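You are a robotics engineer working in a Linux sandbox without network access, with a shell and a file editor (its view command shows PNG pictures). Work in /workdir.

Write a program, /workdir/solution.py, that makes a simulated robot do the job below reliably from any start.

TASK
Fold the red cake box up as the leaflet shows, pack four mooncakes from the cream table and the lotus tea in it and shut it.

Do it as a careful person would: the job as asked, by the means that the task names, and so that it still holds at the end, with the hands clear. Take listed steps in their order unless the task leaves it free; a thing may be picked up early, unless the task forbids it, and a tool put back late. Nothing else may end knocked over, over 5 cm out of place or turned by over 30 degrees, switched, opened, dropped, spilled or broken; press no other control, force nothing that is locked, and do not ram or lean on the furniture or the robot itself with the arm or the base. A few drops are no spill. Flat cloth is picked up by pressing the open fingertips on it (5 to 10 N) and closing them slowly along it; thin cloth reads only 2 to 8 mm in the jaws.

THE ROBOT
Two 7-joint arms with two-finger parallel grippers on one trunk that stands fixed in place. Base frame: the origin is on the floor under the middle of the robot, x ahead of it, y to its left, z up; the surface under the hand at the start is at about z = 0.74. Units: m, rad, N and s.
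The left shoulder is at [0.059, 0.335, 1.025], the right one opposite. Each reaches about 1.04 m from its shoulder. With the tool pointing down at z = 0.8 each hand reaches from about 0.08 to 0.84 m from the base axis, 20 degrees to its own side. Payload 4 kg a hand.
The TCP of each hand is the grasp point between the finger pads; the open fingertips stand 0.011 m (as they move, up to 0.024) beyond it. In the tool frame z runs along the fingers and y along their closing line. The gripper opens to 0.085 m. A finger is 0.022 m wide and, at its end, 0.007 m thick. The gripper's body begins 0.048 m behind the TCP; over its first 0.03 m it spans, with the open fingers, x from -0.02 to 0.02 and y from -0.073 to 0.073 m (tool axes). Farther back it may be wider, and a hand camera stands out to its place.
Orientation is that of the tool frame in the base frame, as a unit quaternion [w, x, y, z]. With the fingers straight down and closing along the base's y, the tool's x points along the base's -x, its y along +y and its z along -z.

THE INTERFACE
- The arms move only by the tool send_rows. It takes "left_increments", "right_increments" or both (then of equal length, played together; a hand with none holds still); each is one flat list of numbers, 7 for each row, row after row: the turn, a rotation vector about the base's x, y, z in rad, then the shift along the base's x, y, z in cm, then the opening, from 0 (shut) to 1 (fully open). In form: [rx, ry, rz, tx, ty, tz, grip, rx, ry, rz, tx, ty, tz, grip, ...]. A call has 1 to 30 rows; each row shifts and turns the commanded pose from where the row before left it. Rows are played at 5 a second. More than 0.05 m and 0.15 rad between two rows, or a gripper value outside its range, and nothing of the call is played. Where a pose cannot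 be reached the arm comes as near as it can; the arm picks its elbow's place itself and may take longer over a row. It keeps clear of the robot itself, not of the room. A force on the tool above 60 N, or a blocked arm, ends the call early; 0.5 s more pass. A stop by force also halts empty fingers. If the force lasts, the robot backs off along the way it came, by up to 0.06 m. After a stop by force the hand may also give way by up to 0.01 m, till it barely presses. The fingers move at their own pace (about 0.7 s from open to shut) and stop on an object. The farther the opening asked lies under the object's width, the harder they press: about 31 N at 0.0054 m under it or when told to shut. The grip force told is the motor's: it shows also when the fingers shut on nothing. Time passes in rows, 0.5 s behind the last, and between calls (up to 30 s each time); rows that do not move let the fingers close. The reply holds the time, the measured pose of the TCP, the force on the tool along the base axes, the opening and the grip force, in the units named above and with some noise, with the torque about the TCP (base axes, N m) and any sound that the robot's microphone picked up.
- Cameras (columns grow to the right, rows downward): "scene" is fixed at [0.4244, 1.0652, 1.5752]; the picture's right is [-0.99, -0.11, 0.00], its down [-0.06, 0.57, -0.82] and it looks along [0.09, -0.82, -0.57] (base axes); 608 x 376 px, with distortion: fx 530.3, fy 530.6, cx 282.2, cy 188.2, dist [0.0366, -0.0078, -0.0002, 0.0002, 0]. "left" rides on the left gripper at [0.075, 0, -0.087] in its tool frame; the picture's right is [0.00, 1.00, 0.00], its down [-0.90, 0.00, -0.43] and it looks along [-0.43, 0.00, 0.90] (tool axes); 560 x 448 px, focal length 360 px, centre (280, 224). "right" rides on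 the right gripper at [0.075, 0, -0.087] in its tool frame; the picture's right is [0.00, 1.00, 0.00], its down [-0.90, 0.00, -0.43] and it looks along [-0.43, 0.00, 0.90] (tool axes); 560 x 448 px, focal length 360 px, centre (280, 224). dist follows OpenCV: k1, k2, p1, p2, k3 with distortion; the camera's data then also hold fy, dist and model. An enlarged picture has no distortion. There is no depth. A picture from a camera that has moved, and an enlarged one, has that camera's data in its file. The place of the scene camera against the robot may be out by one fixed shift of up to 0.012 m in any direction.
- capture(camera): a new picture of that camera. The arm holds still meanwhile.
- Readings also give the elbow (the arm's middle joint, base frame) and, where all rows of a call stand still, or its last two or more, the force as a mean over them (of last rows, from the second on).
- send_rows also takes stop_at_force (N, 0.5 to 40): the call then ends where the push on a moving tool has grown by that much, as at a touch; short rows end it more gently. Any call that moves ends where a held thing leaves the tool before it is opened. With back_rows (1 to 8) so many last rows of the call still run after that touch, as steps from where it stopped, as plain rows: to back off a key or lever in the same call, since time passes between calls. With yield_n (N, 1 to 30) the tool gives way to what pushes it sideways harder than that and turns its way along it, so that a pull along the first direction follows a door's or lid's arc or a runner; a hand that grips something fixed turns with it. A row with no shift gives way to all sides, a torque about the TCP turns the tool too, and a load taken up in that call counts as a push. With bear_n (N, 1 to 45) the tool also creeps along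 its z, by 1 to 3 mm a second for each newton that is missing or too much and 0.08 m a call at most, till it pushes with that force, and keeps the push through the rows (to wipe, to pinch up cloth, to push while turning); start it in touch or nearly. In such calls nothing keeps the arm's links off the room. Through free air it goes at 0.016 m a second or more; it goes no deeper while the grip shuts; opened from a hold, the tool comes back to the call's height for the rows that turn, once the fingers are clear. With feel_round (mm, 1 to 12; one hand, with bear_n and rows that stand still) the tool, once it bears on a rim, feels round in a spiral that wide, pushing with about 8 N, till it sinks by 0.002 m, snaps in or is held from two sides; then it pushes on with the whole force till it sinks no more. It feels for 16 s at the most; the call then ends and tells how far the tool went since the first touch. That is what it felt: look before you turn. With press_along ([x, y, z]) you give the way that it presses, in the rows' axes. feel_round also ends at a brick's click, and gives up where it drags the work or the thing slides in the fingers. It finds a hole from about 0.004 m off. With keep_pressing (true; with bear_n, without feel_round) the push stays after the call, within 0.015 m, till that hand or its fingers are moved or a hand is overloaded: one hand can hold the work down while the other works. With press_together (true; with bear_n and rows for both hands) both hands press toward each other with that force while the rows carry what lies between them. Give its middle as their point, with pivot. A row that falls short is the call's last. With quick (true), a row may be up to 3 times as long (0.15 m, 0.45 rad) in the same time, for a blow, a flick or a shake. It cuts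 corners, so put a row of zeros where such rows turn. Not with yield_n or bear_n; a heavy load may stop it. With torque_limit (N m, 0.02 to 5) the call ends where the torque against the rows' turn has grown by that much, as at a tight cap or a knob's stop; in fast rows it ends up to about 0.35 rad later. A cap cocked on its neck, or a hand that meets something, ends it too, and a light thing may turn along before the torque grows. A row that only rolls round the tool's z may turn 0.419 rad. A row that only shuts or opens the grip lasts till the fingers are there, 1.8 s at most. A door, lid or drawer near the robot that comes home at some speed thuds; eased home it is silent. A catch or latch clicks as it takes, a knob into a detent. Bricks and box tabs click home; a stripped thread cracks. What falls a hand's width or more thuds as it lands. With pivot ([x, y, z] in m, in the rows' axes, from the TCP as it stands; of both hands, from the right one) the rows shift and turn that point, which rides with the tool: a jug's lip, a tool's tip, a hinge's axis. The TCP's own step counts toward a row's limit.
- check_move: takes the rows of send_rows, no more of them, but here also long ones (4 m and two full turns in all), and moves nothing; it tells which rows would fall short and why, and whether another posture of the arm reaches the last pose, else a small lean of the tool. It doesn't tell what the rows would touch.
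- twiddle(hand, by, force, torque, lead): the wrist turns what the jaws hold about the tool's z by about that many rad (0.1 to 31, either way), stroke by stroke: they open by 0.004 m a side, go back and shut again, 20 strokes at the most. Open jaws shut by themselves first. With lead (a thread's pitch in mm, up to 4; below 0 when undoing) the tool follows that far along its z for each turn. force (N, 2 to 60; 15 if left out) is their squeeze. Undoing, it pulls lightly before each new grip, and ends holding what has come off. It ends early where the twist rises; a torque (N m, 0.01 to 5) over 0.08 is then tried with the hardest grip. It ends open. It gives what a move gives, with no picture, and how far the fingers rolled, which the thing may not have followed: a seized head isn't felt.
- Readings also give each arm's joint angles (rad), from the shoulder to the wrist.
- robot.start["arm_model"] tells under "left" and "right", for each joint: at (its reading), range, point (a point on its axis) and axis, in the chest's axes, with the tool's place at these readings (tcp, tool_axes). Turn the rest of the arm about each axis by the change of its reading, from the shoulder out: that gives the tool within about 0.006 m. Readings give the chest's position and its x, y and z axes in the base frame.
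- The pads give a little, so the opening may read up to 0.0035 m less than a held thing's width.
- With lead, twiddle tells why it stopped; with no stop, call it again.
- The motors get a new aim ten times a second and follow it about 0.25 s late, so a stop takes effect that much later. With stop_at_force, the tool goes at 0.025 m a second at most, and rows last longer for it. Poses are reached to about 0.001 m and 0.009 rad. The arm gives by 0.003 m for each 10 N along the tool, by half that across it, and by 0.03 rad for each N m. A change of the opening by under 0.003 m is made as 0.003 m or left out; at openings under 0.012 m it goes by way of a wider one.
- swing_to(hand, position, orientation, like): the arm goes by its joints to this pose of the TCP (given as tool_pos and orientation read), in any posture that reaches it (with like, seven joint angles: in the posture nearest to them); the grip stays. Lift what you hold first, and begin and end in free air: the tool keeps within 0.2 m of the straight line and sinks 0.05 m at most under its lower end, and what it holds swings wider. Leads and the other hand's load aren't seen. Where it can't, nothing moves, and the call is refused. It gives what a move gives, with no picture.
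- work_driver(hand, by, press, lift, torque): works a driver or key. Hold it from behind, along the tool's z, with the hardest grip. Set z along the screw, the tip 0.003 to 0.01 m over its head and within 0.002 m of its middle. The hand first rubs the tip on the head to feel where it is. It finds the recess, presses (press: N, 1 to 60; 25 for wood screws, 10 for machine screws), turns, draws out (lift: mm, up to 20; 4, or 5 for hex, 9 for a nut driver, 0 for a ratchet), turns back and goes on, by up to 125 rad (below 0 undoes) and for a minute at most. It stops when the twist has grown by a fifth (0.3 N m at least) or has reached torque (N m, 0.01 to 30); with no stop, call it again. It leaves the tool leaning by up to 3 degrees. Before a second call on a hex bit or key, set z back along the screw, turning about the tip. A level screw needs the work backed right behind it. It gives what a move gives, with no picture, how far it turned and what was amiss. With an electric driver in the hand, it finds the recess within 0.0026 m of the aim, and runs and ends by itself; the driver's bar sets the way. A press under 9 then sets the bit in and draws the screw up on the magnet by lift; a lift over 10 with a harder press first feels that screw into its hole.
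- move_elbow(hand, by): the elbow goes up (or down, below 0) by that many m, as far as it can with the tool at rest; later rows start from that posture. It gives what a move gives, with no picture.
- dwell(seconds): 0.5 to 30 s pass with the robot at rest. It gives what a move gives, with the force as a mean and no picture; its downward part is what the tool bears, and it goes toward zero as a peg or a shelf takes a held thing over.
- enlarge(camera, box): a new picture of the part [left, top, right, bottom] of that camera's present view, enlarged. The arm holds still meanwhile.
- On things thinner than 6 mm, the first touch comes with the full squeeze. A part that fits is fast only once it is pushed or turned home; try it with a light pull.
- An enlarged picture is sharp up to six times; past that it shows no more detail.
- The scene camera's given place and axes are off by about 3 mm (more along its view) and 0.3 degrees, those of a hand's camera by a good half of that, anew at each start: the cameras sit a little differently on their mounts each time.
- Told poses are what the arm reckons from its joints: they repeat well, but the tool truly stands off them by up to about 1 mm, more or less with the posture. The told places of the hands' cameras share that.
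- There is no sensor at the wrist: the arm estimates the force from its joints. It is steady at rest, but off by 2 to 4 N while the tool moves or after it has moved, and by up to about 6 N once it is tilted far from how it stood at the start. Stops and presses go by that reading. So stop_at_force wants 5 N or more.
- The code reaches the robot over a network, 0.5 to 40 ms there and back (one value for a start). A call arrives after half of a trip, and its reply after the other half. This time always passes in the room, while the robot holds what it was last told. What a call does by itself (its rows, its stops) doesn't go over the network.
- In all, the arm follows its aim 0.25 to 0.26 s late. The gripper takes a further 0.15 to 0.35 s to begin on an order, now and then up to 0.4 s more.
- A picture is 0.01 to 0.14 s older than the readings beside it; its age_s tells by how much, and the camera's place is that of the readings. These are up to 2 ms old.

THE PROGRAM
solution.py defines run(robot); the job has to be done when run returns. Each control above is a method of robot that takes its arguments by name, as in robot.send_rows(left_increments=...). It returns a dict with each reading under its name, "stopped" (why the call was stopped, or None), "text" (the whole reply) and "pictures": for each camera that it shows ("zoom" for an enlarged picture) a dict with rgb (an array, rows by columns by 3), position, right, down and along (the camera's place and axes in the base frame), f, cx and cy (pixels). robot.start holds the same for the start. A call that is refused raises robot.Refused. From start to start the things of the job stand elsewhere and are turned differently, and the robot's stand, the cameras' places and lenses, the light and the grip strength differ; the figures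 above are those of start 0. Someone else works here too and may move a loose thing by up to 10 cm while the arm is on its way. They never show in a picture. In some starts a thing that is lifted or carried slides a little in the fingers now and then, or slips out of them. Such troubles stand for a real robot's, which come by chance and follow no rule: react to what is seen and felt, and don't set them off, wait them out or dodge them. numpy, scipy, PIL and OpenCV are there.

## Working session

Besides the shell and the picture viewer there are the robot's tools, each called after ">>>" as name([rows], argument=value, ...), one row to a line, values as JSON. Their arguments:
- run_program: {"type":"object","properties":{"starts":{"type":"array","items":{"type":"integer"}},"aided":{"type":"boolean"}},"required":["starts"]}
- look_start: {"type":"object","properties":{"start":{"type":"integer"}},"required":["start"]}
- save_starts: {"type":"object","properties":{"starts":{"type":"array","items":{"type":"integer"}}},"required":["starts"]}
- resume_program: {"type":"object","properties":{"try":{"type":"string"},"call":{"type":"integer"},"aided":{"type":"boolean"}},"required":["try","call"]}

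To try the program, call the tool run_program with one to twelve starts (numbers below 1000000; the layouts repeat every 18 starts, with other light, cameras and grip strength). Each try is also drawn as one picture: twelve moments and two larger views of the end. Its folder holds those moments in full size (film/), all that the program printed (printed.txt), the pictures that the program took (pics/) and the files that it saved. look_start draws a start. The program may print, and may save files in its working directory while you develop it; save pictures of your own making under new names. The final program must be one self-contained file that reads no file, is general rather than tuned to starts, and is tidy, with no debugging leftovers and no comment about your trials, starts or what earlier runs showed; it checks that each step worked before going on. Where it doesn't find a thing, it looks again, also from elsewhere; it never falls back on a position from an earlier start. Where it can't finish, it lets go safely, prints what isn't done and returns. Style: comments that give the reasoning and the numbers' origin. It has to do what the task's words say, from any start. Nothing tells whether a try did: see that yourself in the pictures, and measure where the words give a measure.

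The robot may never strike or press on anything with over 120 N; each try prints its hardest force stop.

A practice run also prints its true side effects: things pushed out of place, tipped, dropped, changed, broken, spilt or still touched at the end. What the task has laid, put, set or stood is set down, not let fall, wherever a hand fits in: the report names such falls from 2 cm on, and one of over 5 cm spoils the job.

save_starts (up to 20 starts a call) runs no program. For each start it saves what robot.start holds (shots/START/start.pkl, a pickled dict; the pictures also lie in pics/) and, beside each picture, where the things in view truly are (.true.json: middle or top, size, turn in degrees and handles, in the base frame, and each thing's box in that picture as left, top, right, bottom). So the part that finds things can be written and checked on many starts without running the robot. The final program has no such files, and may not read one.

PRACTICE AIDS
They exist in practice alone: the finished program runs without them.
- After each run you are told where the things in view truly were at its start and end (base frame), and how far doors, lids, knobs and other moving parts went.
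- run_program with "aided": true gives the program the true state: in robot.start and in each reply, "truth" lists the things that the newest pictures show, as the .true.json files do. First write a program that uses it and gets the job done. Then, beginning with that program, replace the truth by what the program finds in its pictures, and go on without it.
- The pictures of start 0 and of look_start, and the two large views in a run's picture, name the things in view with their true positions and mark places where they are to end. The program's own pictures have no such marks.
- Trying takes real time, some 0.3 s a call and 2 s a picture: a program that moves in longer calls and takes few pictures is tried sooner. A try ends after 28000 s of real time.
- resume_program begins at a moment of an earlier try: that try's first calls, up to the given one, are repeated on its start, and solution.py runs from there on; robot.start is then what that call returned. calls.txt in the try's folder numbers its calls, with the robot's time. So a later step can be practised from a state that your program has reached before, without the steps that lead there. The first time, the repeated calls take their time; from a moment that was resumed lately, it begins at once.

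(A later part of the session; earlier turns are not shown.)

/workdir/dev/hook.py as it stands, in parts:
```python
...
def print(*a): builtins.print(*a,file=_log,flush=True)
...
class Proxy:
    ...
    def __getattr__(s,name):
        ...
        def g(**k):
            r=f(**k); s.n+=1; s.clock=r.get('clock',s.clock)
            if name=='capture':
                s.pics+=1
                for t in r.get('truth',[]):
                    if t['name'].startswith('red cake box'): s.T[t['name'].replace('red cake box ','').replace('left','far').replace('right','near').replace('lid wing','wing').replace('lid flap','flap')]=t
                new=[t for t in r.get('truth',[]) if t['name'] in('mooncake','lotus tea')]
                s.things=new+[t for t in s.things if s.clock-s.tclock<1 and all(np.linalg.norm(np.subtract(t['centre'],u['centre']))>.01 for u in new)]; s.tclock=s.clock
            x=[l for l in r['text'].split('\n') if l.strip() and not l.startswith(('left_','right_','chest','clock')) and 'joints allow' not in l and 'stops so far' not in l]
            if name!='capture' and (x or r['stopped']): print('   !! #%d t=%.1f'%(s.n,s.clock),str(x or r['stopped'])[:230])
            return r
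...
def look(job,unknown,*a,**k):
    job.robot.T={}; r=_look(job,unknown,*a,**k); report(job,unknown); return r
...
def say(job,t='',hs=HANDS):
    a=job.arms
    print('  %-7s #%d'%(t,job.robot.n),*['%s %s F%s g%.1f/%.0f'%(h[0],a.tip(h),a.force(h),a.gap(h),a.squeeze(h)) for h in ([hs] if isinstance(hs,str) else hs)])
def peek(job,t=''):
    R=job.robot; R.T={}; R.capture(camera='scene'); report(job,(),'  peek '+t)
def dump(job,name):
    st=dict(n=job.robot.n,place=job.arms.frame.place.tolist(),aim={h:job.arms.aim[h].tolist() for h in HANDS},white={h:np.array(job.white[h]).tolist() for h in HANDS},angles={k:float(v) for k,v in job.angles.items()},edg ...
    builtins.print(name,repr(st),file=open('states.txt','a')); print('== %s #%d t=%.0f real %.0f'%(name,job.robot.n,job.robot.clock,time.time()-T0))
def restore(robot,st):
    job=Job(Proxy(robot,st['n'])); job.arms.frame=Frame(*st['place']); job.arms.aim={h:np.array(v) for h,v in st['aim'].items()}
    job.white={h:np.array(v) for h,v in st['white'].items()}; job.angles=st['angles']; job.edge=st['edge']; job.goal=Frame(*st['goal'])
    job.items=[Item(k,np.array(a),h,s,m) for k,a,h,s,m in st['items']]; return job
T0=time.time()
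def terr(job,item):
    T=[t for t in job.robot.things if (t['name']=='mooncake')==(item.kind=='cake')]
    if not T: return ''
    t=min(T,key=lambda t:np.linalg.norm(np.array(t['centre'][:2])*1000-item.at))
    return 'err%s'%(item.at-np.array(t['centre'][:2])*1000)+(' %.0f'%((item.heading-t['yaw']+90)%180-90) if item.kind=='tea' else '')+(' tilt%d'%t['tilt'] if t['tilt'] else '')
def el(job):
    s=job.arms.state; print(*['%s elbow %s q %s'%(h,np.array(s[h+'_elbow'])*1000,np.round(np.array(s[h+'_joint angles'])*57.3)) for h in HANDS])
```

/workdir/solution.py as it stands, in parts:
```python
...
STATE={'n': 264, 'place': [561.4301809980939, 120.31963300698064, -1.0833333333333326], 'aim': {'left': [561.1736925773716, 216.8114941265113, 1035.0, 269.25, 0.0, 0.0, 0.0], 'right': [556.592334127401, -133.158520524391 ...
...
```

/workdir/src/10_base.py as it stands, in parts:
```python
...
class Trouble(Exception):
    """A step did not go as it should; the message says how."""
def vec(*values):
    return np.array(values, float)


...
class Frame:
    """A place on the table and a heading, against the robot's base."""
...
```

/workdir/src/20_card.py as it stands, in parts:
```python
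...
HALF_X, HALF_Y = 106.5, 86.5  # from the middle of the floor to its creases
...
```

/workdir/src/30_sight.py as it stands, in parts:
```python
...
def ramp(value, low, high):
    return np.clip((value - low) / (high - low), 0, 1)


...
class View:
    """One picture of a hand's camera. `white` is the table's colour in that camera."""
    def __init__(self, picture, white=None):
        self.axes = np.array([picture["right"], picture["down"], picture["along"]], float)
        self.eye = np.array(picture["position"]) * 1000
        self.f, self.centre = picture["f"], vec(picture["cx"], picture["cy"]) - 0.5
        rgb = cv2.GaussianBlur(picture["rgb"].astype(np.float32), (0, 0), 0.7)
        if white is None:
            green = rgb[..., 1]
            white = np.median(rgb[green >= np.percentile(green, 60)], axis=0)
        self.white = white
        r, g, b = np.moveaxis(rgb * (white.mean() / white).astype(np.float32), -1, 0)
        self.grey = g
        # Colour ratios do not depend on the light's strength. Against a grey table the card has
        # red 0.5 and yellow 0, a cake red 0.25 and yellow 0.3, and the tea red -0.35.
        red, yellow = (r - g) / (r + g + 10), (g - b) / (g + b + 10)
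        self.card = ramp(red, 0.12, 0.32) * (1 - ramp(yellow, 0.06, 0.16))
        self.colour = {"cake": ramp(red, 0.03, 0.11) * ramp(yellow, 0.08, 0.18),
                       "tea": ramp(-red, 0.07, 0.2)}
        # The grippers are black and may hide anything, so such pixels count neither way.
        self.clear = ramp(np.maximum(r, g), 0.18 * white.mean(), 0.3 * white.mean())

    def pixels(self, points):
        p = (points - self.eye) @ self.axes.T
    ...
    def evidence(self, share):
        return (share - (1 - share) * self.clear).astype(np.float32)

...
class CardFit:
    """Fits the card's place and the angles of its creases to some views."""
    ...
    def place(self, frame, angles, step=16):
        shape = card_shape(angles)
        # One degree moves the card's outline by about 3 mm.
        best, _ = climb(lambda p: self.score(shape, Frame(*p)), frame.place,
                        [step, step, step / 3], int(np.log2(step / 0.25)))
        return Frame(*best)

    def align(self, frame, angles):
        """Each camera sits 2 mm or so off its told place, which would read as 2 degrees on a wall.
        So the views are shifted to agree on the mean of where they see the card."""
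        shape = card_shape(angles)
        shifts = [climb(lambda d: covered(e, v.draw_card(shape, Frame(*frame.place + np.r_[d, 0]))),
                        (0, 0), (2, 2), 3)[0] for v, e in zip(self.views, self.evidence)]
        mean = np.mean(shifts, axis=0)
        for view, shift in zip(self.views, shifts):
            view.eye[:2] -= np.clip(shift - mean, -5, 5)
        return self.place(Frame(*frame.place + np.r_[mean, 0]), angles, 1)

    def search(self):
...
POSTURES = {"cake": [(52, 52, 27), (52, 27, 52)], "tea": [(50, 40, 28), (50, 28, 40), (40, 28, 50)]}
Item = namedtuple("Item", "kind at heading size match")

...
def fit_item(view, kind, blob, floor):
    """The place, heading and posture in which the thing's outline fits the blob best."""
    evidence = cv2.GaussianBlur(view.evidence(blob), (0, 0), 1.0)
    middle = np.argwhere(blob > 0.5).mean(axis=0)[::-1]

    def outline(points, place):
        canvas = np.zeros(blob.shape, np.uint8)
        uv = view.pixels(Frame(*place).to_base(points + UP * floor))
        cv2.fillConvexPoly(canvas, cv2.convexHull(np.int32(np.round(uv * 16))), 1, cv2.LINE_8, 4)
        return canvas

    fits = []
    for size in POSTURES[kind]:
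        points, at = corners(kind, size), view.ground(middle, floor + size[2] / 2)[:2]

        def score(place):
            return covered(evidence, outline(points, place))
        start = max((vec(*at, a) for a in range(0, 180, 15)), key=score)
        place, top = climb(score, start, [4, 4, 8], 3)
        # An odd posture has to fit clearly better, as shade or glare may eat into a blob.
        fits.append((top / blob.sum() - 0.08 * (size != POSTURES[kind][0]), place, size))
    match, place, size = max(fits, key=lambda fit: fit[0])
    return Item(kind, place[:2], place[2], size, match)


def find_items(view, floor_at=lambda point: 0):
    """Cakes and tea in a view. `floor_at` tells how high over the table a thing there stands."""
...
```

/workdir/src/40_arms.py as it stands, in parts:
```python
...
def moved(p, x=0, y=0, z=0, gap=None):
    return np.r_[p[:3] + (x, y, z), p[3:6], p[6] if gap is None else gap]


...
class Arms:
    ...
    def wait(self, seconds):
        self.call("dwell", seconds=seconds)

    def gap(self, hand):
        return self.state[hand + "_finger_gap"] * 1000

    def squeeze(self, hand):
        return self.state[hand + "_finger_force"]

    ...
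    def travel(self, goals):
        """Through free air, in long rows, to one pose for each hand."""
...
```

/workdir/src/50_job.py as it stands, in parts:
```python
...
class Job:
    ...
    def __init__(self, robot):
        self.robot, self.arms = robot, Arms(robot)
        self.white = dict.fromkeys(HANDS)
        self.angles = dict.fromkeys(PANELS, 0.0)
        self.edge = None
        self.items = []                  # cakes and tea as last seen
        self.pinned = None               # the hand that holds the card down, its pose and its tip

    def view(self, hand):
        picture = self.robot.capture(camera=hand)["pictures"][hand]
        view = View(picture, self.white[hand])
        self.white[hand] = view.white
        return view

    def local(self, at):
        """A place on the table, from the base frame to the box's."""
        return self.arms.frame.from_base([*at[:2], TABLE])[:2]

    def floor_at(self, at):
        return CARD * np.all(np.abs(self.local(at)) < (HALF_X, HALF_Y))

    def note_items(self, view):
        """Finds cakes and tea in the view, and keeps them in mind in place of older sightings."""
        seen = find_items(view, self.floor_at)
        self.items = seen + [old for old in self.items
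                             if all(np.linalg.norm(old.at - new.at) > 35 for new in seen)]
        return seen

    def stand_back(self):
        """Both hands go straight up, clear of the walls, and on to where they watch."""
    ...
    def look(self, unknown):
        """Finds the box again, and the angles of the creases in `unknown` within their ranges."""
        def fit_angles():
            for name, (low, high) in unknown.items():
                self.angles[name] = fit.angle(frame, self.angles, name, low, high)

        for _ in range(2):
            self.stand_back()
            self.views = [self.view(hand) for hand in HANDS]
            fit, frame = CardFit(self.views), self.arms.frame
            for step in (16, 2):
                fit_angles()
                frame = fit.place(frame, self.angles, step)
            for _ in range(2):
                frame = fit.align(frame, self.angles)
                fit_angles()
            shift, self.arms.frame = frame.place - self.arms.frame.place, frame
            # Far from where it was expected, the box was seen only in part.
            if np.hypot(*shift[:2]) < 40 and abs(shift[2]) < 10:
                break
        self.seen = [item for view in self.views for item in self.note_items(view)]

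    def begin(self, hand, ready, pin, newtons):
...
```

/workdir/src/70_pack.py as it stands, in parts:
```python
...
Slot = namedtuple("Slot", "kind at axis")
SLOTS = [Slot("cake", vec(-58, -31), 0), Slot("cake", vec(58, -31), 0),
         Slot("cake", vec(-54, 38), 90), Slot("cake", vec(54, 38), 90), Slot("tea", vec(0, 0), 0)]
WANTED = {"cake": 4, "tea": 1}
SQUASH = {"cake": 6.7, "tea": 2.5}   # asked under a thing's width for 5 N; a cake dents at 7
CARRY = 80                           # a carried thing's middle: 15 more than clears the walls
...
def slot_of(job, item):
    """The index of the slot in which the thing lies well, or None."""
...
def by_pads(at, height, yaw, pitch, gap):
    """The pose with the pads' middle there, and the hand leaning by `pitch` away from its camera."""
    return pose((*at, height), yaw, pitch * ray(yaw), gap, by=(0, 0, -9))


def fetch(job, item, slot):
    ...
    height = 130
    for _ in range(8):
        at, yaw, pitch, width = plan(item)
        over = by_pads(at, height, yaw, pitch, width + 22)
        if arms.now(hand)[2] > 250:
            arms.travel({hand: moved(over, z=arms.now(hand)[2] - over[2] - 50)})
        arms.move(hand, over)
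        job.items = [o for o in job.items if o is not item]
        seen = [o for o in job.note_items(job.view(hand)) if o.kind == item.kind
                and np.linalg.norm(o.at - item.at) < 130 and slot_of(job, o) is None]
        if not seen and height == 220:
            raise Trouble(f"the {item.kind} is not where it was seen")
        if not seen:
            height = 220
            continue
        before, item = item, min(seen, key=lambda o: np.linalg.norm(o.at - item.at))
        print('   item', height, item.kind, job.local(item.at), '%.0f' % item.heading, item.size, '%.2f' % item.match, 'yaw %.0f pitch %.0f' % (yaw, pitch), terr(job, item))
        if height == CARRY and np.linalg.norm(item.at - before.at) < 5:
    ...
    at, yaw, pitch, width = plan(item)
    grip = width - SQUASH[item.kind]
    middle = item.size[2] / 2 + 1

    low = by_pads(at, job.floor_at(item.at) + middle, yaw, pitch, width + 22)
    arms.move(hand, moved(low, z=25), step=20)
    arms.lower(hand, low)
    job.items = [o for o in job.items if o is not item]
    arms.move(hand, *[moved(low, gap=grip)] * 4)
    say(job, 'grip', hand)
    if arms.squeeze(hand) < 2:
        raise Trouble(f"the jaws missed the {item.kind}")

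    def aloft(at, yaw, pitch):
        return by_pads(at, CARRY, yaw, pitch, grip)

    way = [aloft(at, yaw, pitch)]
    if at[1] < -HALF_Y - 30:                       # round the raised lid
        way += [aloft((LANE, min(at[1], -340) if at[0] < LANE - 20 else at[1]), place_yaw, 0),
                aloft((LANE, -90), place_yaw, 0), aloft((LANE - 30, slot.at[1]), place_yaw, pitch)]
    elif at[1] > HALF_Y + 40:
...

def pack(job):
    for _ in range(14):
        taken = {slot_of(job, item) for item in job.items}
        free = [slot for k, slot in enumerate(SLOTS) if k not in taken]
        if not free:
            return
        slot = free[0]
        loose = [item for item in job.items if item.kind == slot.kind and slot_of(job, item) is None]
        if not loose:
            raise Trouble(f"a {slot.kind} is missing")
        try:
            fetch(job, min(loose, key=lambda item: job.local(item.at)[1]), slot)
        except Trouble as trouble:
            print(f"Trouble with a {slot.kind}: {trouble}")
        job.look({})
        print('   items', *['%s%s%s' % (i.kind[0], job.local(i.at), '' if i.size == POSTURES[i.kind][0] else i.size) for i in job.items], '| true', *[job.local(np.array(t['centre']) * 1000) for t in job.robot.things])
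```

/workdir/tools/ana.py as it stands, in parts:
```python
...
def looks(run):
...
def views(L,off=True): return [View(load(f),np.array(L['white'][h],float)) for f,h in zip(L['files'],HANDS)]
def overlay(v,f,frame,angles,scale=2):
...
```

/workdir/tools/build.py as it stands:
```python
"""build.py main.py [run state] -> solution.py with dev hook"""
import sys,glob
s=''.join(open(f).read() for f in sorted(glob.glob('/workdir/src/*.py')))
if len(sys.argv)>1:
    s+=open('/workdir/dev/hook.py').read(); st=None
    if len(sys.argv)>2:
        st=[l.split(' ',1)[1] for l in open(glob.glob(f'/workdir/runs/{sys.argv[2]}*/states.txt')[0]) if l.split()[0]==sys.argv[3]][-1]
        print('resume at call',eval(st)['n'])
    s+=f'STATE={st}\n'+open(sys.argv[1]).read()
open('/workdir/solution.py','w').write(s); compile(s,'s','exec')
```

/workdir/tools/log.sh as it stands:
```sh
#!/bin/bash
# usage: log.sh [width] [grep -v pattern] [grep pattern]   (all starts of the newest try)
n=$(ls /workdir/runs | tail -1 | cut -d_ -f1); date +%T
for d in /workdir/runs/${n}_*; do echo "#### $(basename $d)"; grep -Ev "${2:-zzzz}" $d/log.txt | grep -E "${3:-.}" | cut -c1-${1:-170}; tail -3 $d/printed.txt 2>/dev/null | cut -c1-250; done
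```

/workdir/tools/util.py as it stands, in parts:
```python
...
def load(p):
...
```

View /workdir/view/a.png

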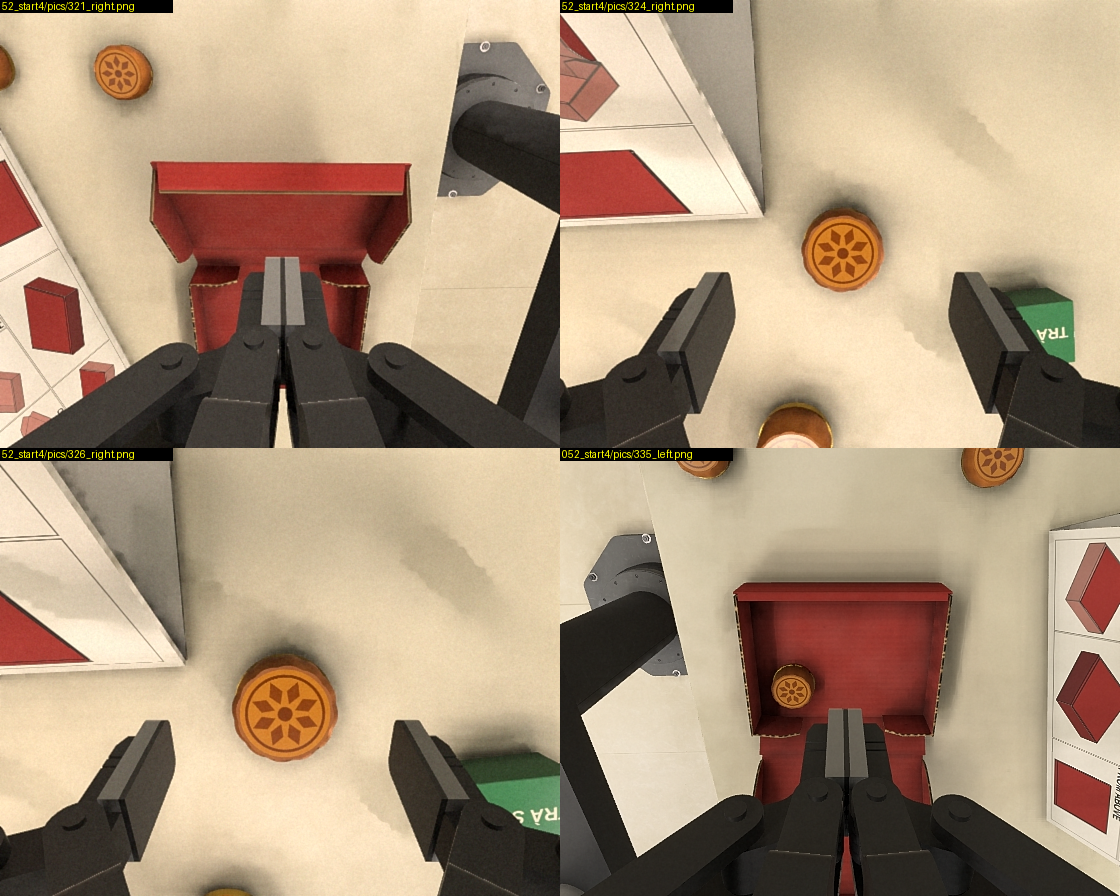

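```bash
cd /workdir; python3 - <<'E'
def sub(f,a,b):
    s=open(f).read(); assert s.count(a)==1,(f,a,s.count(a)); open(f,'w').write(s.replace(a,b))
f='src/30_sight.py'
sub(f,'"kind at heading size match")','"kind at heading size match whole")')
sub(f,'''    fits = []
    for size in POSTURES[kind]:
''','''    # Of a thing that the picture's border or the gripper cuts off, the posture can't be told.
    rim = cv2.dilate(blob, np.ones((7, 7))) - blob
    whole = blob[2:-2, 2:-2].sum() == blob.sum() and (rim * view.clear).sum() > 0.9 * rim.sum()
    fits = []
    for size in POSTURES[kind] if whole else POSTURES[kind][:1]:
''')
sub(f,'size, match)\n\n\ndef find','size, match, whole)\n\n\ndef find')
f='src/50_job.py'
sub(f,'''    def note_items(self, view):
        """Finds cakes and tea in the view, and keeps them in mind in place of older sightings."""
        seen = find_items(view, self.floor_at)
        self.items = seen + [old for old in self.items
                             if all(np.linalg.norm(old.at - new.at) > 35 for new in seen)]
        return seen
''','''    def note_items(self, view, within=(-np.inf, np.inf)):
        """Finds the cakes and tea between these Y, and keeps them in mind instead of older
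        sightings; a glimpse of a part does not replace one."""
        seen = [item for item in find_items(view, self.floor_at)
                if within[0] < self.local(item.at)[1] < within[1]]
        for new in seen:
            others = [old for old in self.items if np.linalg.norm(old.at - new.at) > 35]
            if new.whole or len(others) == len(self.items):
                self.items = others + [new]
        return seen
''')
sub(f,'''        self.seen = [item for view in self.views for item in self.note_items(view)]
''','''        # Beyond the back wall's crease, walls and lid may hide things from either hand.
        self.note_items(self.views[0], (-HALF_Y, np.inf))
        self.note_items(self.views[1], (-np.inf, -HALF_Y))
''')
f='src/70_pack.py'
sub(f,'''SLOTS = [Slot("cake", vec(-58, -31), 0), Slot("cake", vec(58, -31), 0),
         Slot("cake", vec(-54, 38), 90), Slot("cake", vec(54, 38), 90), Slot("tea", vec(0, 0), 0)]''','''SLOTS = [Slot("cake", vec(-58, -33), 0), Slot("cake", vec(0, -5), 0),
         Slot("cake", vec(-54, 38), 90), Slot("cake", vec(54, 38), 90),
         Slot("tea", vec(59, -35), 0)]''')
sub(f,'''        seen = [o for o in job.note_items(job.view(hand)) if o.kind == item.kind
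                and np.linalg.norm(o.at - item.at) < 130 and slot_of(job, o) is None]''','''        seen = [o for o in job.note_items(job.view(hand)) if o.kind == item.kind
                and np.linalg.norm(o.at - item.at) < (130 if slot_of(job, o) is None else 35)]''')
s=open(f).read(); i=s.index('def pack(job)')
s=s[:i]+'''def next_move(job):
    """The thing to fetch next and its slot. What lies askew in the box is put right first; then
    come the cakes, those from the right hand's side for the back, and last the tea."""
    loose = [item for item in job.items if slot_of(job, item) is None]
    for item in sorted(loose, key=lambda item: (not job.floor_at(item.at), item.kind == "tea",
                                                job.local(item.at)[1])):
        free = [slot for slot in SLOTS if slot.kind == item.kind
                and all(other is item or np.linalg.norm(job.local(other.at) - slot.at) > 52
                        for other in job.items)]
        if job.floor_at(item.at):
            free.sort(key=lambda slot: np.linalg.norm(job.local(item.at) - slot.at))
        if free:
            return item, free[0]
    return None


def pack(job):
    for _ in range(9):
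        if len({slot_of(job, item) for item in job.items} - {None}) == len(SLOTS):
            return
        move = next_move(job)
        if not move:
            raise Trouble("something is missing")
        try:
            fetch(job, *move)
        except Trouble as trouble:
            print(f"Trouble with a {move[0].kind}: {trouble}")
        job.look({})
        print('   items', *['%s%s%s%s' % (i.kind[0], job.local(i.at).round(), '' if i.size == POSTURES[i.kind][0] else i.size, terr(job, i)) for i in job.items])


'''
open(f,'w').write(s)
sub('dev/hook.py',"i.size,float(i.match))","i.size,float(i.match),bool(i.whole))")
sub('dev/hook.py',"[Item(k,np.array(a),h,s,m) for k,a,h,s,m in st['items']]","[Item(k,np.array(a),h,s,m,True) for k,a,h,s,m,*_ in st['items']]")
E
cat > dev/m3.py <<'E'
def run(robot):
    job=restore(robot,STATE)
    try:
        pack(job); dump(job,'packed')
    except Trouble as e:
        print('TROUBLE',e); say(job); peek(job); el(job)
E
python3 tools/build.py dev/m3.py 052_start4 back
```

```text
resume at call 277
```

>>> resume_program(try="052_start4", call=277, aided=true)

```text
start 4: the program ran to its end; ended at 620 s after 71 calls; force stops 0; side effects: none; picture: runs/053_start4/film.png
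truly, at the start (base frame, m): red cake box middle [0.594, 0.08, 0.741], turned 148.0 degrees; mooncake middle [0.439, 0.343, 0.753], turned -73.0 degrees; red cake box inside top [0.594, 0.079, 0.743], turned 148.0 degrees; mooncake middle [0.855, -0.206, 0.753], turned -147.0 degrees; mooncake middle [0.713, -0.195, 0.753], turned 132.0 degrees; mooncake middle [0.71, 0.326, 0.753], turned -102.0 degrees; lotus tea middle [0.822, -0.33, 0.754], turned 105.0 degrees; red cake box right front ear middle [0.545, 0.245, 0.741], turned to -0.0 degrees (shut 90.0, open 0.0); red cake box right side middle [0.484, 0.15, 0.741], turned to 0.0 degrees (shut 90.0, open 0.0); red cake box front wall middle [0.654, 0.174, 0.741], turned to -0.0 degrees (shut 90.0, open 0.0); red cake box wall top middle [0.669, 0.197, 0.741], turned to -0.0 degrees (shut 90.0, open 0.0); red cake box right back ear middle [0.425, 0.057, 0.741], turned to 0.0 degrees (shut 90.0, open 0.0); red cake box inner wall middle [0.683, 0.22, 0.741], turned to -0.0 degrees (shut 90.0, open 0.0); red cake box back wall middle [0.535, -0.013, 0.741], turned to -0.0 degrees (shut 90.0, open 0.0); red cake box right lid wing middle [0.375, -0.04, 0.741], turned to 0.0 degrees (shut 90.0, open 0.0); red cake box left front ear middle [0.765, 0.105, 0.741], turned to -0.0 degrees (shut 90.0, open 0.0)
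truly, at the end (base frame, m): red cake box middle [0.564, 0.124, 0.741], turned 178.0 degrees; mooncake middle [0.504, 0.089, 0.756], turned -157.0 degrees; red cake box inside top [0.564, 0.122, 0.743], turned 178.0 degrees; mooncake middle [0.563, 0.114, 0.756], turned 119.0 degrees; mooncake middle [0.513, 0.162, 0.756], turned -14.0 degrees; mooncake middle [0.621, 0.157, 0.756], turned 14.0 degrees; lotus tea middle [0.626, 0.083, 0.757], turned 89.0 degrees; red cake box lid flap middle [0.558, -0.129, 0.885], turned to 66.9 degrees (shut 90.0, open 0.0); red cake box lid middle [0.559, -0.068, 0.818], turned to -0.3 degrees (shut 90.0, open 0.0); red cake box right lid wing middle [0.457, -0.056, 0.835], turned to 89.0 degrees (shut 90.0, open 0.0); red cake box left lid wing middle [0.662, -0.062, 0.835], turned to 89.5 degrees (shut 90.0, open 0.0); red cake box wall top middle [0.567, 0.207, 0.79], turned to 83.5 degrees (shut 90.0, open 0.0); red cake box inner wall middle [0.567, 0.204, 0.767], turned to 95.6 degrees (shut 90.0, open 0.0); red cake box front wall middle [0.567, 0.211, 0.766], turned to 89.4 degrees (shut 90.0, open 0.0); red cake box left side middle [0.671, 0.121, 0.766], turned to 88.8 degrees (shut 90.0, open 0.0); red cake box right side middle [0.458, 0.127, 0.766], turned to 89.0 degrees (shut 90.0, open 0.0)
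truly, parts that move: red cake box right front ear turns from 90 (shut) to 0 (open) degrees: -0 at the start, -0 to -0 on the way, -0 at the end; red cake box right side turns from 90 (shut) to 0 (open) degrees: 0 at the start, 0 to 89 on the way, 89 at the end; red cake box front wall turns from 90 (shut) to 0 (open) degrees: -0 at the start, -0 to 89.4 on the way, 89.4 at the end; red cake box wall top turns from 90 (shut) to 0 (open) degrees: -0 at the start, -0 to 83.5 on the way, 83.5 at the end; red cake box right back ear turns from 90 (shut) to 0 (open) degrees: 0 at the start, 0 to 89.7 on the way, 84.2 at the end; red cake box inner wall turns from 90 (shut) to 0 (open) degrees: -0 at the start, -0 to 95.6 on the way, 95.6 at the end; red cake box back wall turns from 90 (shut) to 0 (open) degrees: -0 at the start, -0 to 86.7 on the way, 36.2 at the end; red cake box right lid wing turns from 90 (shut) to 0 (open) degrees: 0 at the start, 0 to 89.8 on the way, 89 at the end
```

```bash
cd /workdir; tools/log.sh 220
```

```text
02:36:12
#### 053_start4
   item 130 cake [ 301.5 -317.6] 0 (52, 52, 27) 0.88 yaw -169 pitch 14 err[ 0.1 -0.2]
   item 80 cake [ 301.2 -316.1] 51 (52, 52, 27) 0.87 yaw -169 pitch 14 err[-0.1  1.2]
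  grip    #285 r [ 303.7 -315.4    7.2] F[-0.4  0.8  2.2] g47.3/4
  carried #286 r [-56.1 -33.2  72. ] F[-0.9  0.8  0.8] g47.3/5
  down    #287 r [-55.8 -33.   10.2] F[-0.1  0.3  2.3] g47.3/5
look #291 t=537 p4 [563.6 118.8  -1.4] err[-0.4 -5.2  0.6] (wt 84) (iw 96)
   items c[143. 210.]err[ 1.4 -0.6] c[-112.  220.](52, 27, 52)err[17.8 -1.5] t[ 272. -443.]err[ 2.3 -0.4] -6 c[-59. -37.]err[-0.3 -5.9] c[ 156. -307.]err[-1.1  2.7]
   item 130 cake [ 157.1 -310.9] 13 (52, 52, 27) 0.89 yaw -166 pitch 0 err[-0.1 -0.9]
   item 80 cake [ 157.7 -310.1] 33 (52, 52, 27) 0.74 yaw -167 pitch 0 err[ 0.6 -0.1]
  grip    #299 r [ 158.1 -310.1    6.6] F[ 0.3 -0.1  0.4] g46.8/5
  carried #300 r [ 0.4 -5.6 71.5] F[ 0.5 -0.1 -0.8] g46.8/5
  down    #301 r [-0.1 -5.   9.6] F[ 0.6 -0.2  0.2] g46.8/5
look #305 t=557 p8 [564.4 118.3  -2.1] err[ 0.4 -5.7 -0.1] (wt 84) (iw 96)
   items c[139. 212.]err[ 1.4 -0.6] c[-116.  219.](52, 27, 52)err[17.8 -1.5] t[ 276. -439.]err[ 2.3 -0.4] -6 c[-59. -37.]err[-0.3 -5.9] c[ -1. -10.]err[ 0.5 -6. ]
   item 130 cake [135.1 210.9] 4 (52, 52, 27) 0.80 yaw 181 pitch 0 err[-2.9 -1.8]
   item 80 cake [135.6 210.9] -4 (52, 52, 27) 0.64 yaw 181 pitch 0 err[-2.3 -1.8]
  grip    #313 l [136.1 212.6   5.7] F[0.4 1.5 2.2] g47.3/5
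  carried #314 l [-53.3  39.   70.4] F[-0.9  0.6 -0.9] g47.3/5
  down    #315 l [-52.9  39.1   8.8] F[-0.9  0.8  2.7] g47.3/5
look #319 t=575 p12 [564.6 117.8  -1.9] err[ 0.6 -6.2  0.1] (wt 84) (iw 96)
   items c[-115.  220.](52, 27, 52)err[17.8 -1.5] t[ 275. -439.]err[ 2.3 -0.4] -6 c[-60. -37.]err[-0.3 -5.9] c[-1. -9.]err[ 0.6 -5.2] c[-52.  39.]err[ 0.9 -3.6]
   item 130 cake [-135.2  218.7] 2 (52, 52, 27) 0.47 yaw 183 pitch 0 err[-2.2 -2.1]
   item 80 cake [-136.4  218. ] -4 (52, 52, 27) 0.58 yaw 183 pitch 0 err[-3.5 -2.7]
  grip    #327 l [-135.   220.5    6. ] F[0.1 0.6 0.6] g46.8/7
  carried #328 l [55.7 39.6 70.9] F[ 0.1  0.2 -1.6] g46.8/6
  down    #329 l [55.4 39.   9. ] F[-0.5  1.6  2. ] g46.8/6
   off [('left', array([ 1.7,  1.1, -1.7]))]
look #334 t=596 p16 [563.9 119.2  -1.9] err[-0.1 -4.8  0.1] (wt 84) (iw 96)
   items t[ 275. -441.]err[ 2.3 -0.4] -6 c[-59. -38.]err[-0.3 -5.9] c[-51.  38.]err[ 0.9 -3.6] c[ -1. -11.]err[ 0.  -5.6] c[57. 36.]err[ 1.3 -3.8]
   item 130 tea [ 271.4 -440.8] 105 (50, 40, 28) 0.89 yaw -169 pitch 12 err[-1.5 -0.5] 0
   item 80 tea [ 268.4 -442.8] 105 (50, 40, 28) 0.87 yaw -163 pitch 12 err[-4.7 -2.3] 0
  grip    #342 r [ 269.9 -441.4    7.1] F[0.7 0.6 0.6] g49.9/19
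  carried #343 r [ 61.8 -35.3  72.1] F[0.8 0.3 0.5] g49.9/19
  down    #344 r [ 61.5 -34.6  10.4] F[0.4 0.5 0.6] g49.9/18
look #348 t=620 p20 [564.7 118.4  -1.9] err[ 0.7 -5.6  0.1] (wt 84) (iw 96)
   items c[-60. -37.]err[-0.3 -5.9] c[-52.  38.]err[ 0.9 -3.6] c[ -1. -10.]err[ 0.6 -5.9] c[57. 35.]err[ 2.1 -5.1] t[ 68. -43.]err[ 4.9 -9.7] -3
== packed #348 t=620 real 190
```

```bash
cd /workdir; cat > /tmp/t5.py <<'E'
exec(open('/workdir/tools/ana.py').read())
d='/workdir/runs/053_start4'; fs=[f for f in sorted(glob.glob(d+'/pics/*.png')) if '000_' not in f]
L=eval(open(d+'/looks.txt').readline()); out=[]
for i in (5,9,13,17):
    f=fs[i]; h='left' if 'left' in f else 'right'; v=View(load(f),np.array(L['white'][h])); im=load(f)['rgb'][...,::-1].copy()
    m=np.uint8(255*np.dstack([v.card,v.colour['tea'],v.colour['cake']]))
    out.append(np.vstack([im[100:400,130:430],m[100:400,130:430]]))
    print(f,v.white,[(i.kind,i.at,i.match,i.whole) for i in find_items(v)])
cv2.imwrite('/workdir/view/a.png',np.hstack(out))
E
python3 /tmp/t5.py
```

```text
/workdir/runs/053_start4/pics/341_right.png [249.4 226.2 187. ] [('cake', array([ 712.9, -195.9]), np.float32(0.8892309), np.True_), ('tea', array([ 822.2, -334.2]), np.float32(0.9520413), np.False_)]
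/workdir/runs/053_start4/pics/355_left.png [216.1 202.1 169.3] [('cake', array([552.6, 105.2]), np.float32(0.94596463), np.False_), ('cake', array([707.1, 324.2]), np.float32(0.8035824), np.True_)]
/workdir/runs/053_start4/pics/370_left.png [216.1 202.1 169.3] [('cake', array([436.8, 340.9]), np.float32(0.46793455), np.True_)]
/workdir/runs/053_start4/pics/386_right.png [249.4 226.2 187. ] [('tea', array([ 820.5, -330.5]), np.float32(0.8856105), np.True_)]
```

View /workdir/view/a.png

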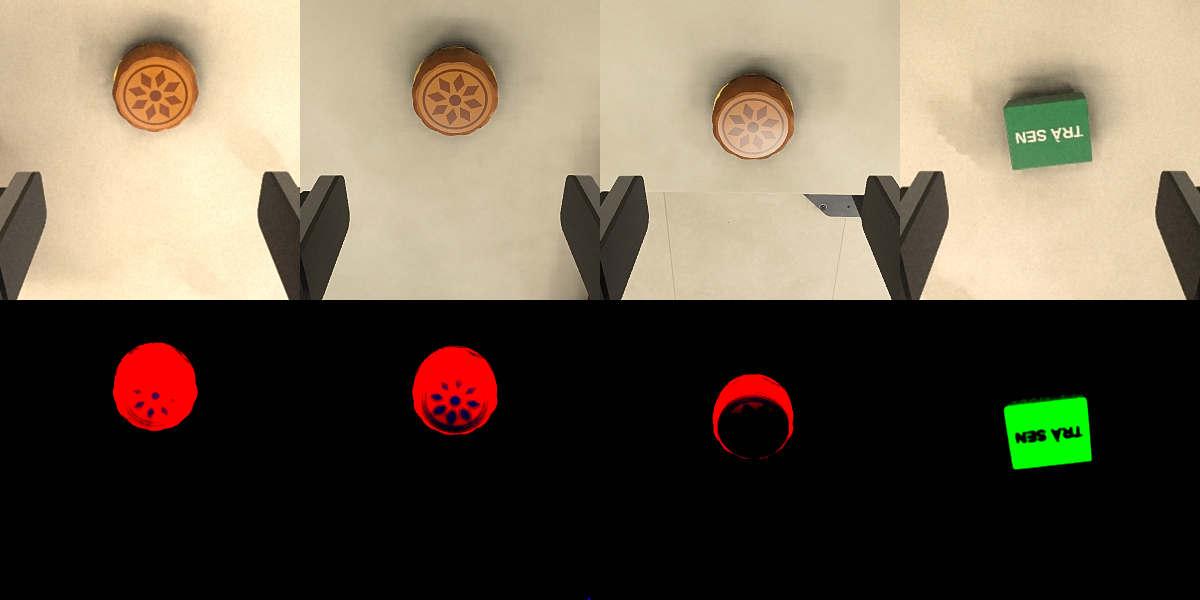

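```bash
cd /workdir; python3 - <<'E'
def sub(f,a,b):
    s=open(f).read(); assert s.count(a)==1,(f,a,s.count(a)); open(f,'w').write(s.replace(a,b))
f='src/30_sight.py'
sub(f,'''                       "tea": ramp(-red, 0.07, 0.2)}
''','''                       "tea": ramp(-red, 0.07, 0.2)}
        # Glare and shade leave only a tinge, too faint to find a thing by but good to outline it.
        self.tinge = {"cake": ramp(red, 0.03, 0.07) * (1 - self.card * ramp(red, 0.28, 0.36)),
                      "tea": ramp(-red, 0.055, 0.09)}
''')
sub(f,'''    evidence = cv2.GaussianBlur(view.evidence(blob), (0, 0), 1.0)
''','''    evidence = cv2.GaussianBlur(view.evidence(np.maximum(blob, 0.8 * view.tinge[kind])), (0, 0), 1)
''')
sub(f,'''        # An odd posture has to fit clearly better, as shade or glare may eat into a blob.
        fits.append((top / blob.sum() - 0.08 * (size != POSTURES[kind][0]), place, size))
''','''        # An odd posture has to fit clearly better than the usual one.
        fits.append((top / blob.sum() - 0.08 * (size != POSTURES[kind][0]), place, size))
''')
sub(f,'''        return self.place(Frame(*frame.place + np.r_[mean, 0]), angles, 1)
''','''        return np.clip(shifts - mean, -5, 5)
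''')
sub(f,'''        for view, shift in zip(self.views, shifts):
            view.eye[:2] -= np.clip(shift - mean, -5, 5)
''','')
sub(f,'''    def align(self, frame, angles):
        """Each camera sits 2 mm or so off its told place, which would read as 2 degrees on a wall.
        So the views are shifted to agree on the mean of where they see the card."""''','''    def disagreement(self, frame, angles):
        """By how much each view sees the card beside the mean of them all."""''')
f='src/50_job.py'
sub(f,'''            fit, frame = CardFit(self.views), self.arms.frame
            for step in (16, 2):
                fit_angles()
                frame = fit.place(frame, self.angles, step)
            for _ in range(2):
                frame = fit.align(frame, self.angles)
                fit_angles()
''','''            fit, frame = CardFit(self.views), self.arms.frame
            move_cameras(self.camera_error @ frame.axes[:2, :2].T)
            for step in (16, 2, 1):
                fit_angles()
                frame = fit.place(frame, self.angles, step)
                # Each camera sits 2 mm or so off its told place, which would read as 2 degrees on
                # a wall. While the card lies flat, it shows by how much they differ.
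                if not unknown and not any(self.angles.values()):
                    errors = fit.disagreement(frame, self.angles)
                    move_cameras(errors)
                    self.camera_error += errors @ self.arms.frame.axes[:2, :2]
            fit_angles()
''')
sub(f,'''        for _ in range(2):
            self.stand_back()
''','''        def move_cameras(errors):
            for view, error in zip(self.views, errors):
                view.eye[:2] -= error

        for _ in range(2):
            self.stand_back()
''')
sub(f,'''        self.edge = None
''','''        self.camera_error = np.zeros((2, 2))       # of each hand where it watches
        self.edge = None
''')
f='src/70_pack.py'
sub(f,'''    arms.move(hand, *[moved(low, gap=grip)] * 4)
    say(job, 'grip', hand)
    if arms.squeeze(hand) < 2:
        raise Trouble(f"the jaws missed the {item.kind}")
''','''    # A cake gives 1 mm for 1.9 N. The jaws can't make small steps, so they open before each try.
    for _ in range(3):
        arms.move(hand, moved(low, gap=grip + 5), moved(low, gap=grip + 5), *[moved(low, gap=grip)] * 3)
        print('   grip', grip, arms.gap(hand), arms.squeeze(hand))
        if arms.squeeze(hand) > 3.8:
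            break
        grip -= min((5 - arms.squeeze(hand)) / 1.9, 1.5)
    else:
        raise Trouble(f"the jaws missed the {item.kind}")
''')
sub(f,'''SQUASH = {"cake": 6.7, "tea": 2.5}   # asked under a thing's width for 5 N; a cake dents at 7''','''SQUASH = {"cake": 5.7, "tea": 2.0}   # asked under a thing's width for about 4 N; cake dents at 7''')
f='dev/hook.py'
sub(f,"                s.pics+=1\n","                s.pics+=1; builtins.print(repr((s.pics,k['camera'],[t for t in r.get('truth',[]) if t['name'] in('mooncake','lotus tea','red cake box')])),file=open('truth.txt','a'))\n")
sub(f,"edge=float(job.edge),","edge=float(job.edge),cam=job.camera_error.tolist(),")
sub(f,"job.edge=st['edge'];","job.edge=st['edge']; job.camera_error=np.array(st.get('cam',np.zeros((2,2))));")
E
python3 /tmp/t5.py | cut -c1-250; grep -a "^packed" runs/053_start4/states.txt | cut -c1-100
cat > dev/m3.py <<'E'
def run(robot):
    job=restore(robot,STATE); a=job.arms
    for k in range(2): job.look({'back wall':(10,70)})
    a.travel({'right':by_pads((61,-38),150,-180,0,70)}); low=by_pads((62,-38),18,-180,0,66); a.move('right',low)
    for g in (52,49,46,30):
        a.move('right',*[moved(low,gap=g)]*4); a.wait(1); say(job,'g%d'%g,'right')
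    a.move('right',moved(low,gap=30,z=65),by_pads((62,-38),83,-180,0,30),by_pads((170,-80),83,-180,0,30),by_pads((170,-200),83,-180,0,30),by_pads((170,-200),15.5,-180,0,30),step=20)
    low=by_pads((170,-200),15,-180,0,66); a.move('right',low,low,low,moved(low,z=70)); low=by_pads((170,-200),15,-90,0,60); a.move('right',moved(low,z=70),low)
    for g in (42,39,36,33):
        a.move('right',*[moved(low,gap=g)]*4); a.wait(1); say(job,'g%d'%g,'right')
    a.move('right',low,low,low,moved(low,z=70))
E
python3 tools/build.py dev/m3.py 053_start4 packed
```

```text
/workdir/runs/053_start4/pics/341_right.png [249.4 226.2 187. ] [('cake', array([ 713.9, -194.9]), np.float32(0.9607242), np.True_), ('tea', array([ 822.7, -333.7]), np.float32(0.99568295), np.False_)]
/workdir/runs/053_start4/pics/355_left.png [216.1 202.1 169.3] [('cake', array([553.6, 106.2]), np.float32(1.0013169), np.False_), ('cake', array([708.1, 324.7]), np.float32(0.99127465), np.True_)]
/workdir/runs/053_start4/pics/370_left.png [216.1 202.1 169.3] [('cake', array([436.8, 340.9]), np.float32(0.8573037), np.True_)]
/workdir/runs/053_start4/pics/386_right.png [249.4 226.2 187. ] [('tea', array([ 821., -330.]), np.float32(0.99436736), np.True_)]
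packed {'n': 348, 'place': [564.6801809980939, 118.44463300698064, -1.9166666666666654], 'aim': {'le
resume at call 348
```

>>> resume_program(try="053_start4", call=348, aided=true)

```text
start 4: the program ran to its end; ended at 667 s after 29 calls; force stops 0; side effects: none; picture: runs/054_start4/film.png
truly, at the start (base frame, m): red cake box middle [0.594, 0.08, 0.741], turned 148.0 degrees; mooncake middle [0.439, 0.343, 0.753], turned -73.0 degrees; red cake box inside top [0.594, 0.079, 0.743], turned 148.0 degrees; mooncake middle [0.855, -0.206, 0.753], turned -147.0 degrees; mooncake middle [0.713, -0.195, 0.753], turned 132.0 degrees; mooncake middle [0.71, 0.326, 0.753], turned -102.0 degrees; lotus tea middle [0.822, -0.33, 0.754], turned 105.0 degrees; red cake box right front ear middle [0.545, 0.245, 0.741], turned to -0.0 degrees (shut 90.0, open 0.0); red cake box right side middle [0.484, 0.15, 0.741], turned to 0.0 degrees (shut 90.0, open 0.0); red cake box front wall middle [0.654, 0.174, 0.741], turned to -0.0 degrees (shut 90.0, open 0.0); red cake box wall top middle [0.669, 0.197, 0.741], turned to -0.0 degrees (shut 90.0, open 0.0); red cake box right back ear middle [0.425, 0.057, 0.741], turned to 0.0 degrees (shut 90.0, open 0.0); red cake box inner wall middle [0.683, 0.22, 0.741], turned to -0.0 degrees (shut 90.0, open 0.0); red cake box back wall middle [0.535, -0.013, 0.741], turned to -0.0 degrees (shut 90.0, open 0.0); red cake box right lid wing middle [0.375, -0.04, 0.741], turned to 0.0 degrees (shut 90.0, open 0.0); red cake box left front ear middle [0.765, 0.105, 0.741], turned to -0.0 degrees (shut 90.0, open 0.0)
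truly, at the end (base frame, m): red cake box middle [0.567, 0.119, 0.741], turned 178.0 degrees; mooncake middle [0.506, 0.084, 0.756], turned -158.0 degrees; red cake box inside top [0.567, 0.117, 0.743], turned 178.0 degrees; mooncake middle [0.565, 0.109, 0.756], turned 118.0 degrees; mooncake middle [0.516, 0.158, 0.756], turned -14.0 degrees; mooncake middle [0.624, 0.152, 0.756], turned 13.0 degrees; lotus tea middle [0.628, 0.069, 0.757], turned 86.0 degrees; red cake box left lid wing middle [0.661, -0.094, 0.797], turned to 89.6 degrees (shut 90.0, open 0.0); red cake box left back ear middle [0.643, 0.033, 0.765], turned to 90.4 degrees (shut 90.0, open 0.0); red cake box lid middle [0.559, -0.092, 0.778], turned to -2.8 degrees (shut 90.0, open 0.0); red cake box lid flap middle [0.556, -0.173, 0.819], turned to 66.9 degrees (shut 90.0, open 0.0); red cake box back wall middle [0.563, 0.009, 0.749], turned to 18.0 degrees (shut 90.0, open 0.0); red cake box left side middle [0.673, 0.115, 0.766], turned to 91.6 degrees (shut 90.0, open 0.0); box leaflet middle [0.918, 0.072, 0.873], turned -78.0 degrees; red cake box wall top middle [0.57, 0.202, 0.79], turned to 83.5 degrees (shut 90.0, open 0.0); red cake box right lid wing middle [0.457, -0.086, 0.797], turned to 89.0 degrees (shut 90.0, open 0.0)
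truly, parts that move: red cake box right front ear turns from 90 (shut) to 0 (open) degrees: -0 at the start, -0 to -0 on the way, -0 at the end; red cake box right side turns from 90 (shut) to 0 (open) degrees: 0 at the start, 0 to 89 on the way, 89 at the end; red cake box front wall turns from 90 (shut) to 0 (open) degrees: -0 at the start, -0 to 89.4 on the way, 89.4 at the end; red cake box wall top turns from 90 (shut) to 0 (open) degrees: -0 at the start, -0 to 83.5 on the way, 83.5 at the end; red cake box right back ear turns from 90 (shut) to 0 (open) degrees: 0 at the start, 0 to 89.6 on the way, 84.2 at the end; red cake box inner wall turns from 90 (shut) to 0 (open) degrees: -0 at the start, -0 to 95.6 on the way, 95.6 at the end; red cake box back wall turns from 90 (shut) to 0 (open) degrees: -0 at the start, -0 to 37.1 on the way, 18 at the end; red cake box right lid wing turns from 90 (shut) to 0 (open) degrees: 0 at the start, 0 to 89 on the way, 89 at the end
```

```bash
cd /workdir; tools/log.sh 220
```

```text
02:41:40
#### 054_start4
look #351 t=621 p2 [563.9 118.2  -1.6] err[-0.1 -5.8  0.4] (wt 84) (iw 96) bw=38/?
look #354 t=622 p4 [564.2 119.9  -1.6] err[ 0.2 -4.1  0.4] (wt 84) (iw 96) bw=37/?
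  g52     #358 r [ 63.3 -36.2  26.9] F[-6.3 -2.5 18.1] g72.0/24
  g49     #360 r [ 62.1 -34.   33.4] F[-7.7 -1.3 30.4] g55.7/18
  g46     #362 r [ 61.8 -33.   34. ] F[-7.1 -0.6 31.4] g49.7/11
  g30     #364 r [ 63.3 -32.4  31.4] F[-3.1  3.5 27.8] g34.1/20
   !! #365 t=645.0 ['stopped in row 3 (right hand): the held thing left the tool; the commanded pose is now the measured one']
  g42     #370 r [ 169.3 -199.9    5.5] F[-0.6 -0.4  0.1] g42.0/0
  g39     #372 r [ 169.3 -199.9    5.2] F[-0.6 -0.3  0. ] g39.1/0
  g36     #374 r [ 169.1 -200.     5.9] F[-0.2 -0.  -0.3] g36.0/0
  g33     #376 r [ 169.1 -200.     5.7] F[-0.4 -0.  -0.3] g33.1/0
```

```bash
cd /workdir; cat > /tmp/t6.py <<'E'
exec(open('/workdir/tools/ana.py').read())
for run in ('047_start4','049','053'):
  for L in looks(run):
    V=views(L); A=dict(L['tang']); 
    if run=='053': A['back wall']=36.4
    A2=dict(A); A2.update({'front wall':90,'wall top':90,'inner wall':90} if A['inner wall']>50 else {})
    print(run,L['n'],*[CardFit([v]).place(Frame(*L['tp']),a,2).place-L['tp'] for a in (A,A2) for v in V])
    if run=='053' and L['n']==291: cv2.imwrite('/workdir/view/a.png',np.hstack([overlay(v,f,Frame(*L['tp']),A2)[200:760,260:900] for v,f in zip(V,L['files'])]))
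E
python3 /tmp/t6.py
```

```text
047_start4 10 [ 2. -4.  0.] [-0.5  0.2 -0.4] [ 2. -4.  0.] [-0.5  0.2 -0.4]
047_start4 25 [-0.5 -2.2  0.7] [-2.2  1.8  0.7] [-0.5 -2.2  0.7] [-2.2  1.8  0.7]
047_start4 38 [ 1.  -2.5  0. ] [-1.  1.  0.] [ 1.  -2.5  0. ] [-1.  1.  0.]
047_start4 52 [ 0.  -2.2  0. ] [0.  0.2 0.2] [ 0.  -2.2  0. ] [0.  0.2 0.2]
047_start4 74 [ 1.  -2.8  0.1] [-0.5  0.8  0. ] [ 1.  -2.8  0.1] [-0.5  0.8  0. ]
047_start4 95 [ 0.  -1.5  0.5] [-0.5 -1.8  0.3] [ 0.  -1.5  0.5] [-0.5 -1.8  0.3]
047_start4 112 [ 0.8 -2.  -0.2] [-1.   1.  -0.3] [ 0.8 -2.  -0.2] [-1.   1.  -0.3]
047_start4 136 [ 1.  -2.5 -0.4] [-1.5  0.5  0. ] [ 1.  -2.5 -0.4] [-1.5  0.5  0. ]
047_start4 154 [-0.2 -2.5 -0.3] [-1.5 -0.5  0. ] [-0.2 -2.5 -0.3] [-1.8 -0.5 -0.2]
047_start4 163 [-0.2 -3.8  0.1] [-1.   1.5  0. ] [-0.5 -3.8  0. ] [-1.2  1.5  0.1]
049 272 [ 0.5 -7.5  1.9] [ -2.  -36.5   0.8] [ 0.5 -7.5  1.9] [ -1.2 -26.    3. ]
```

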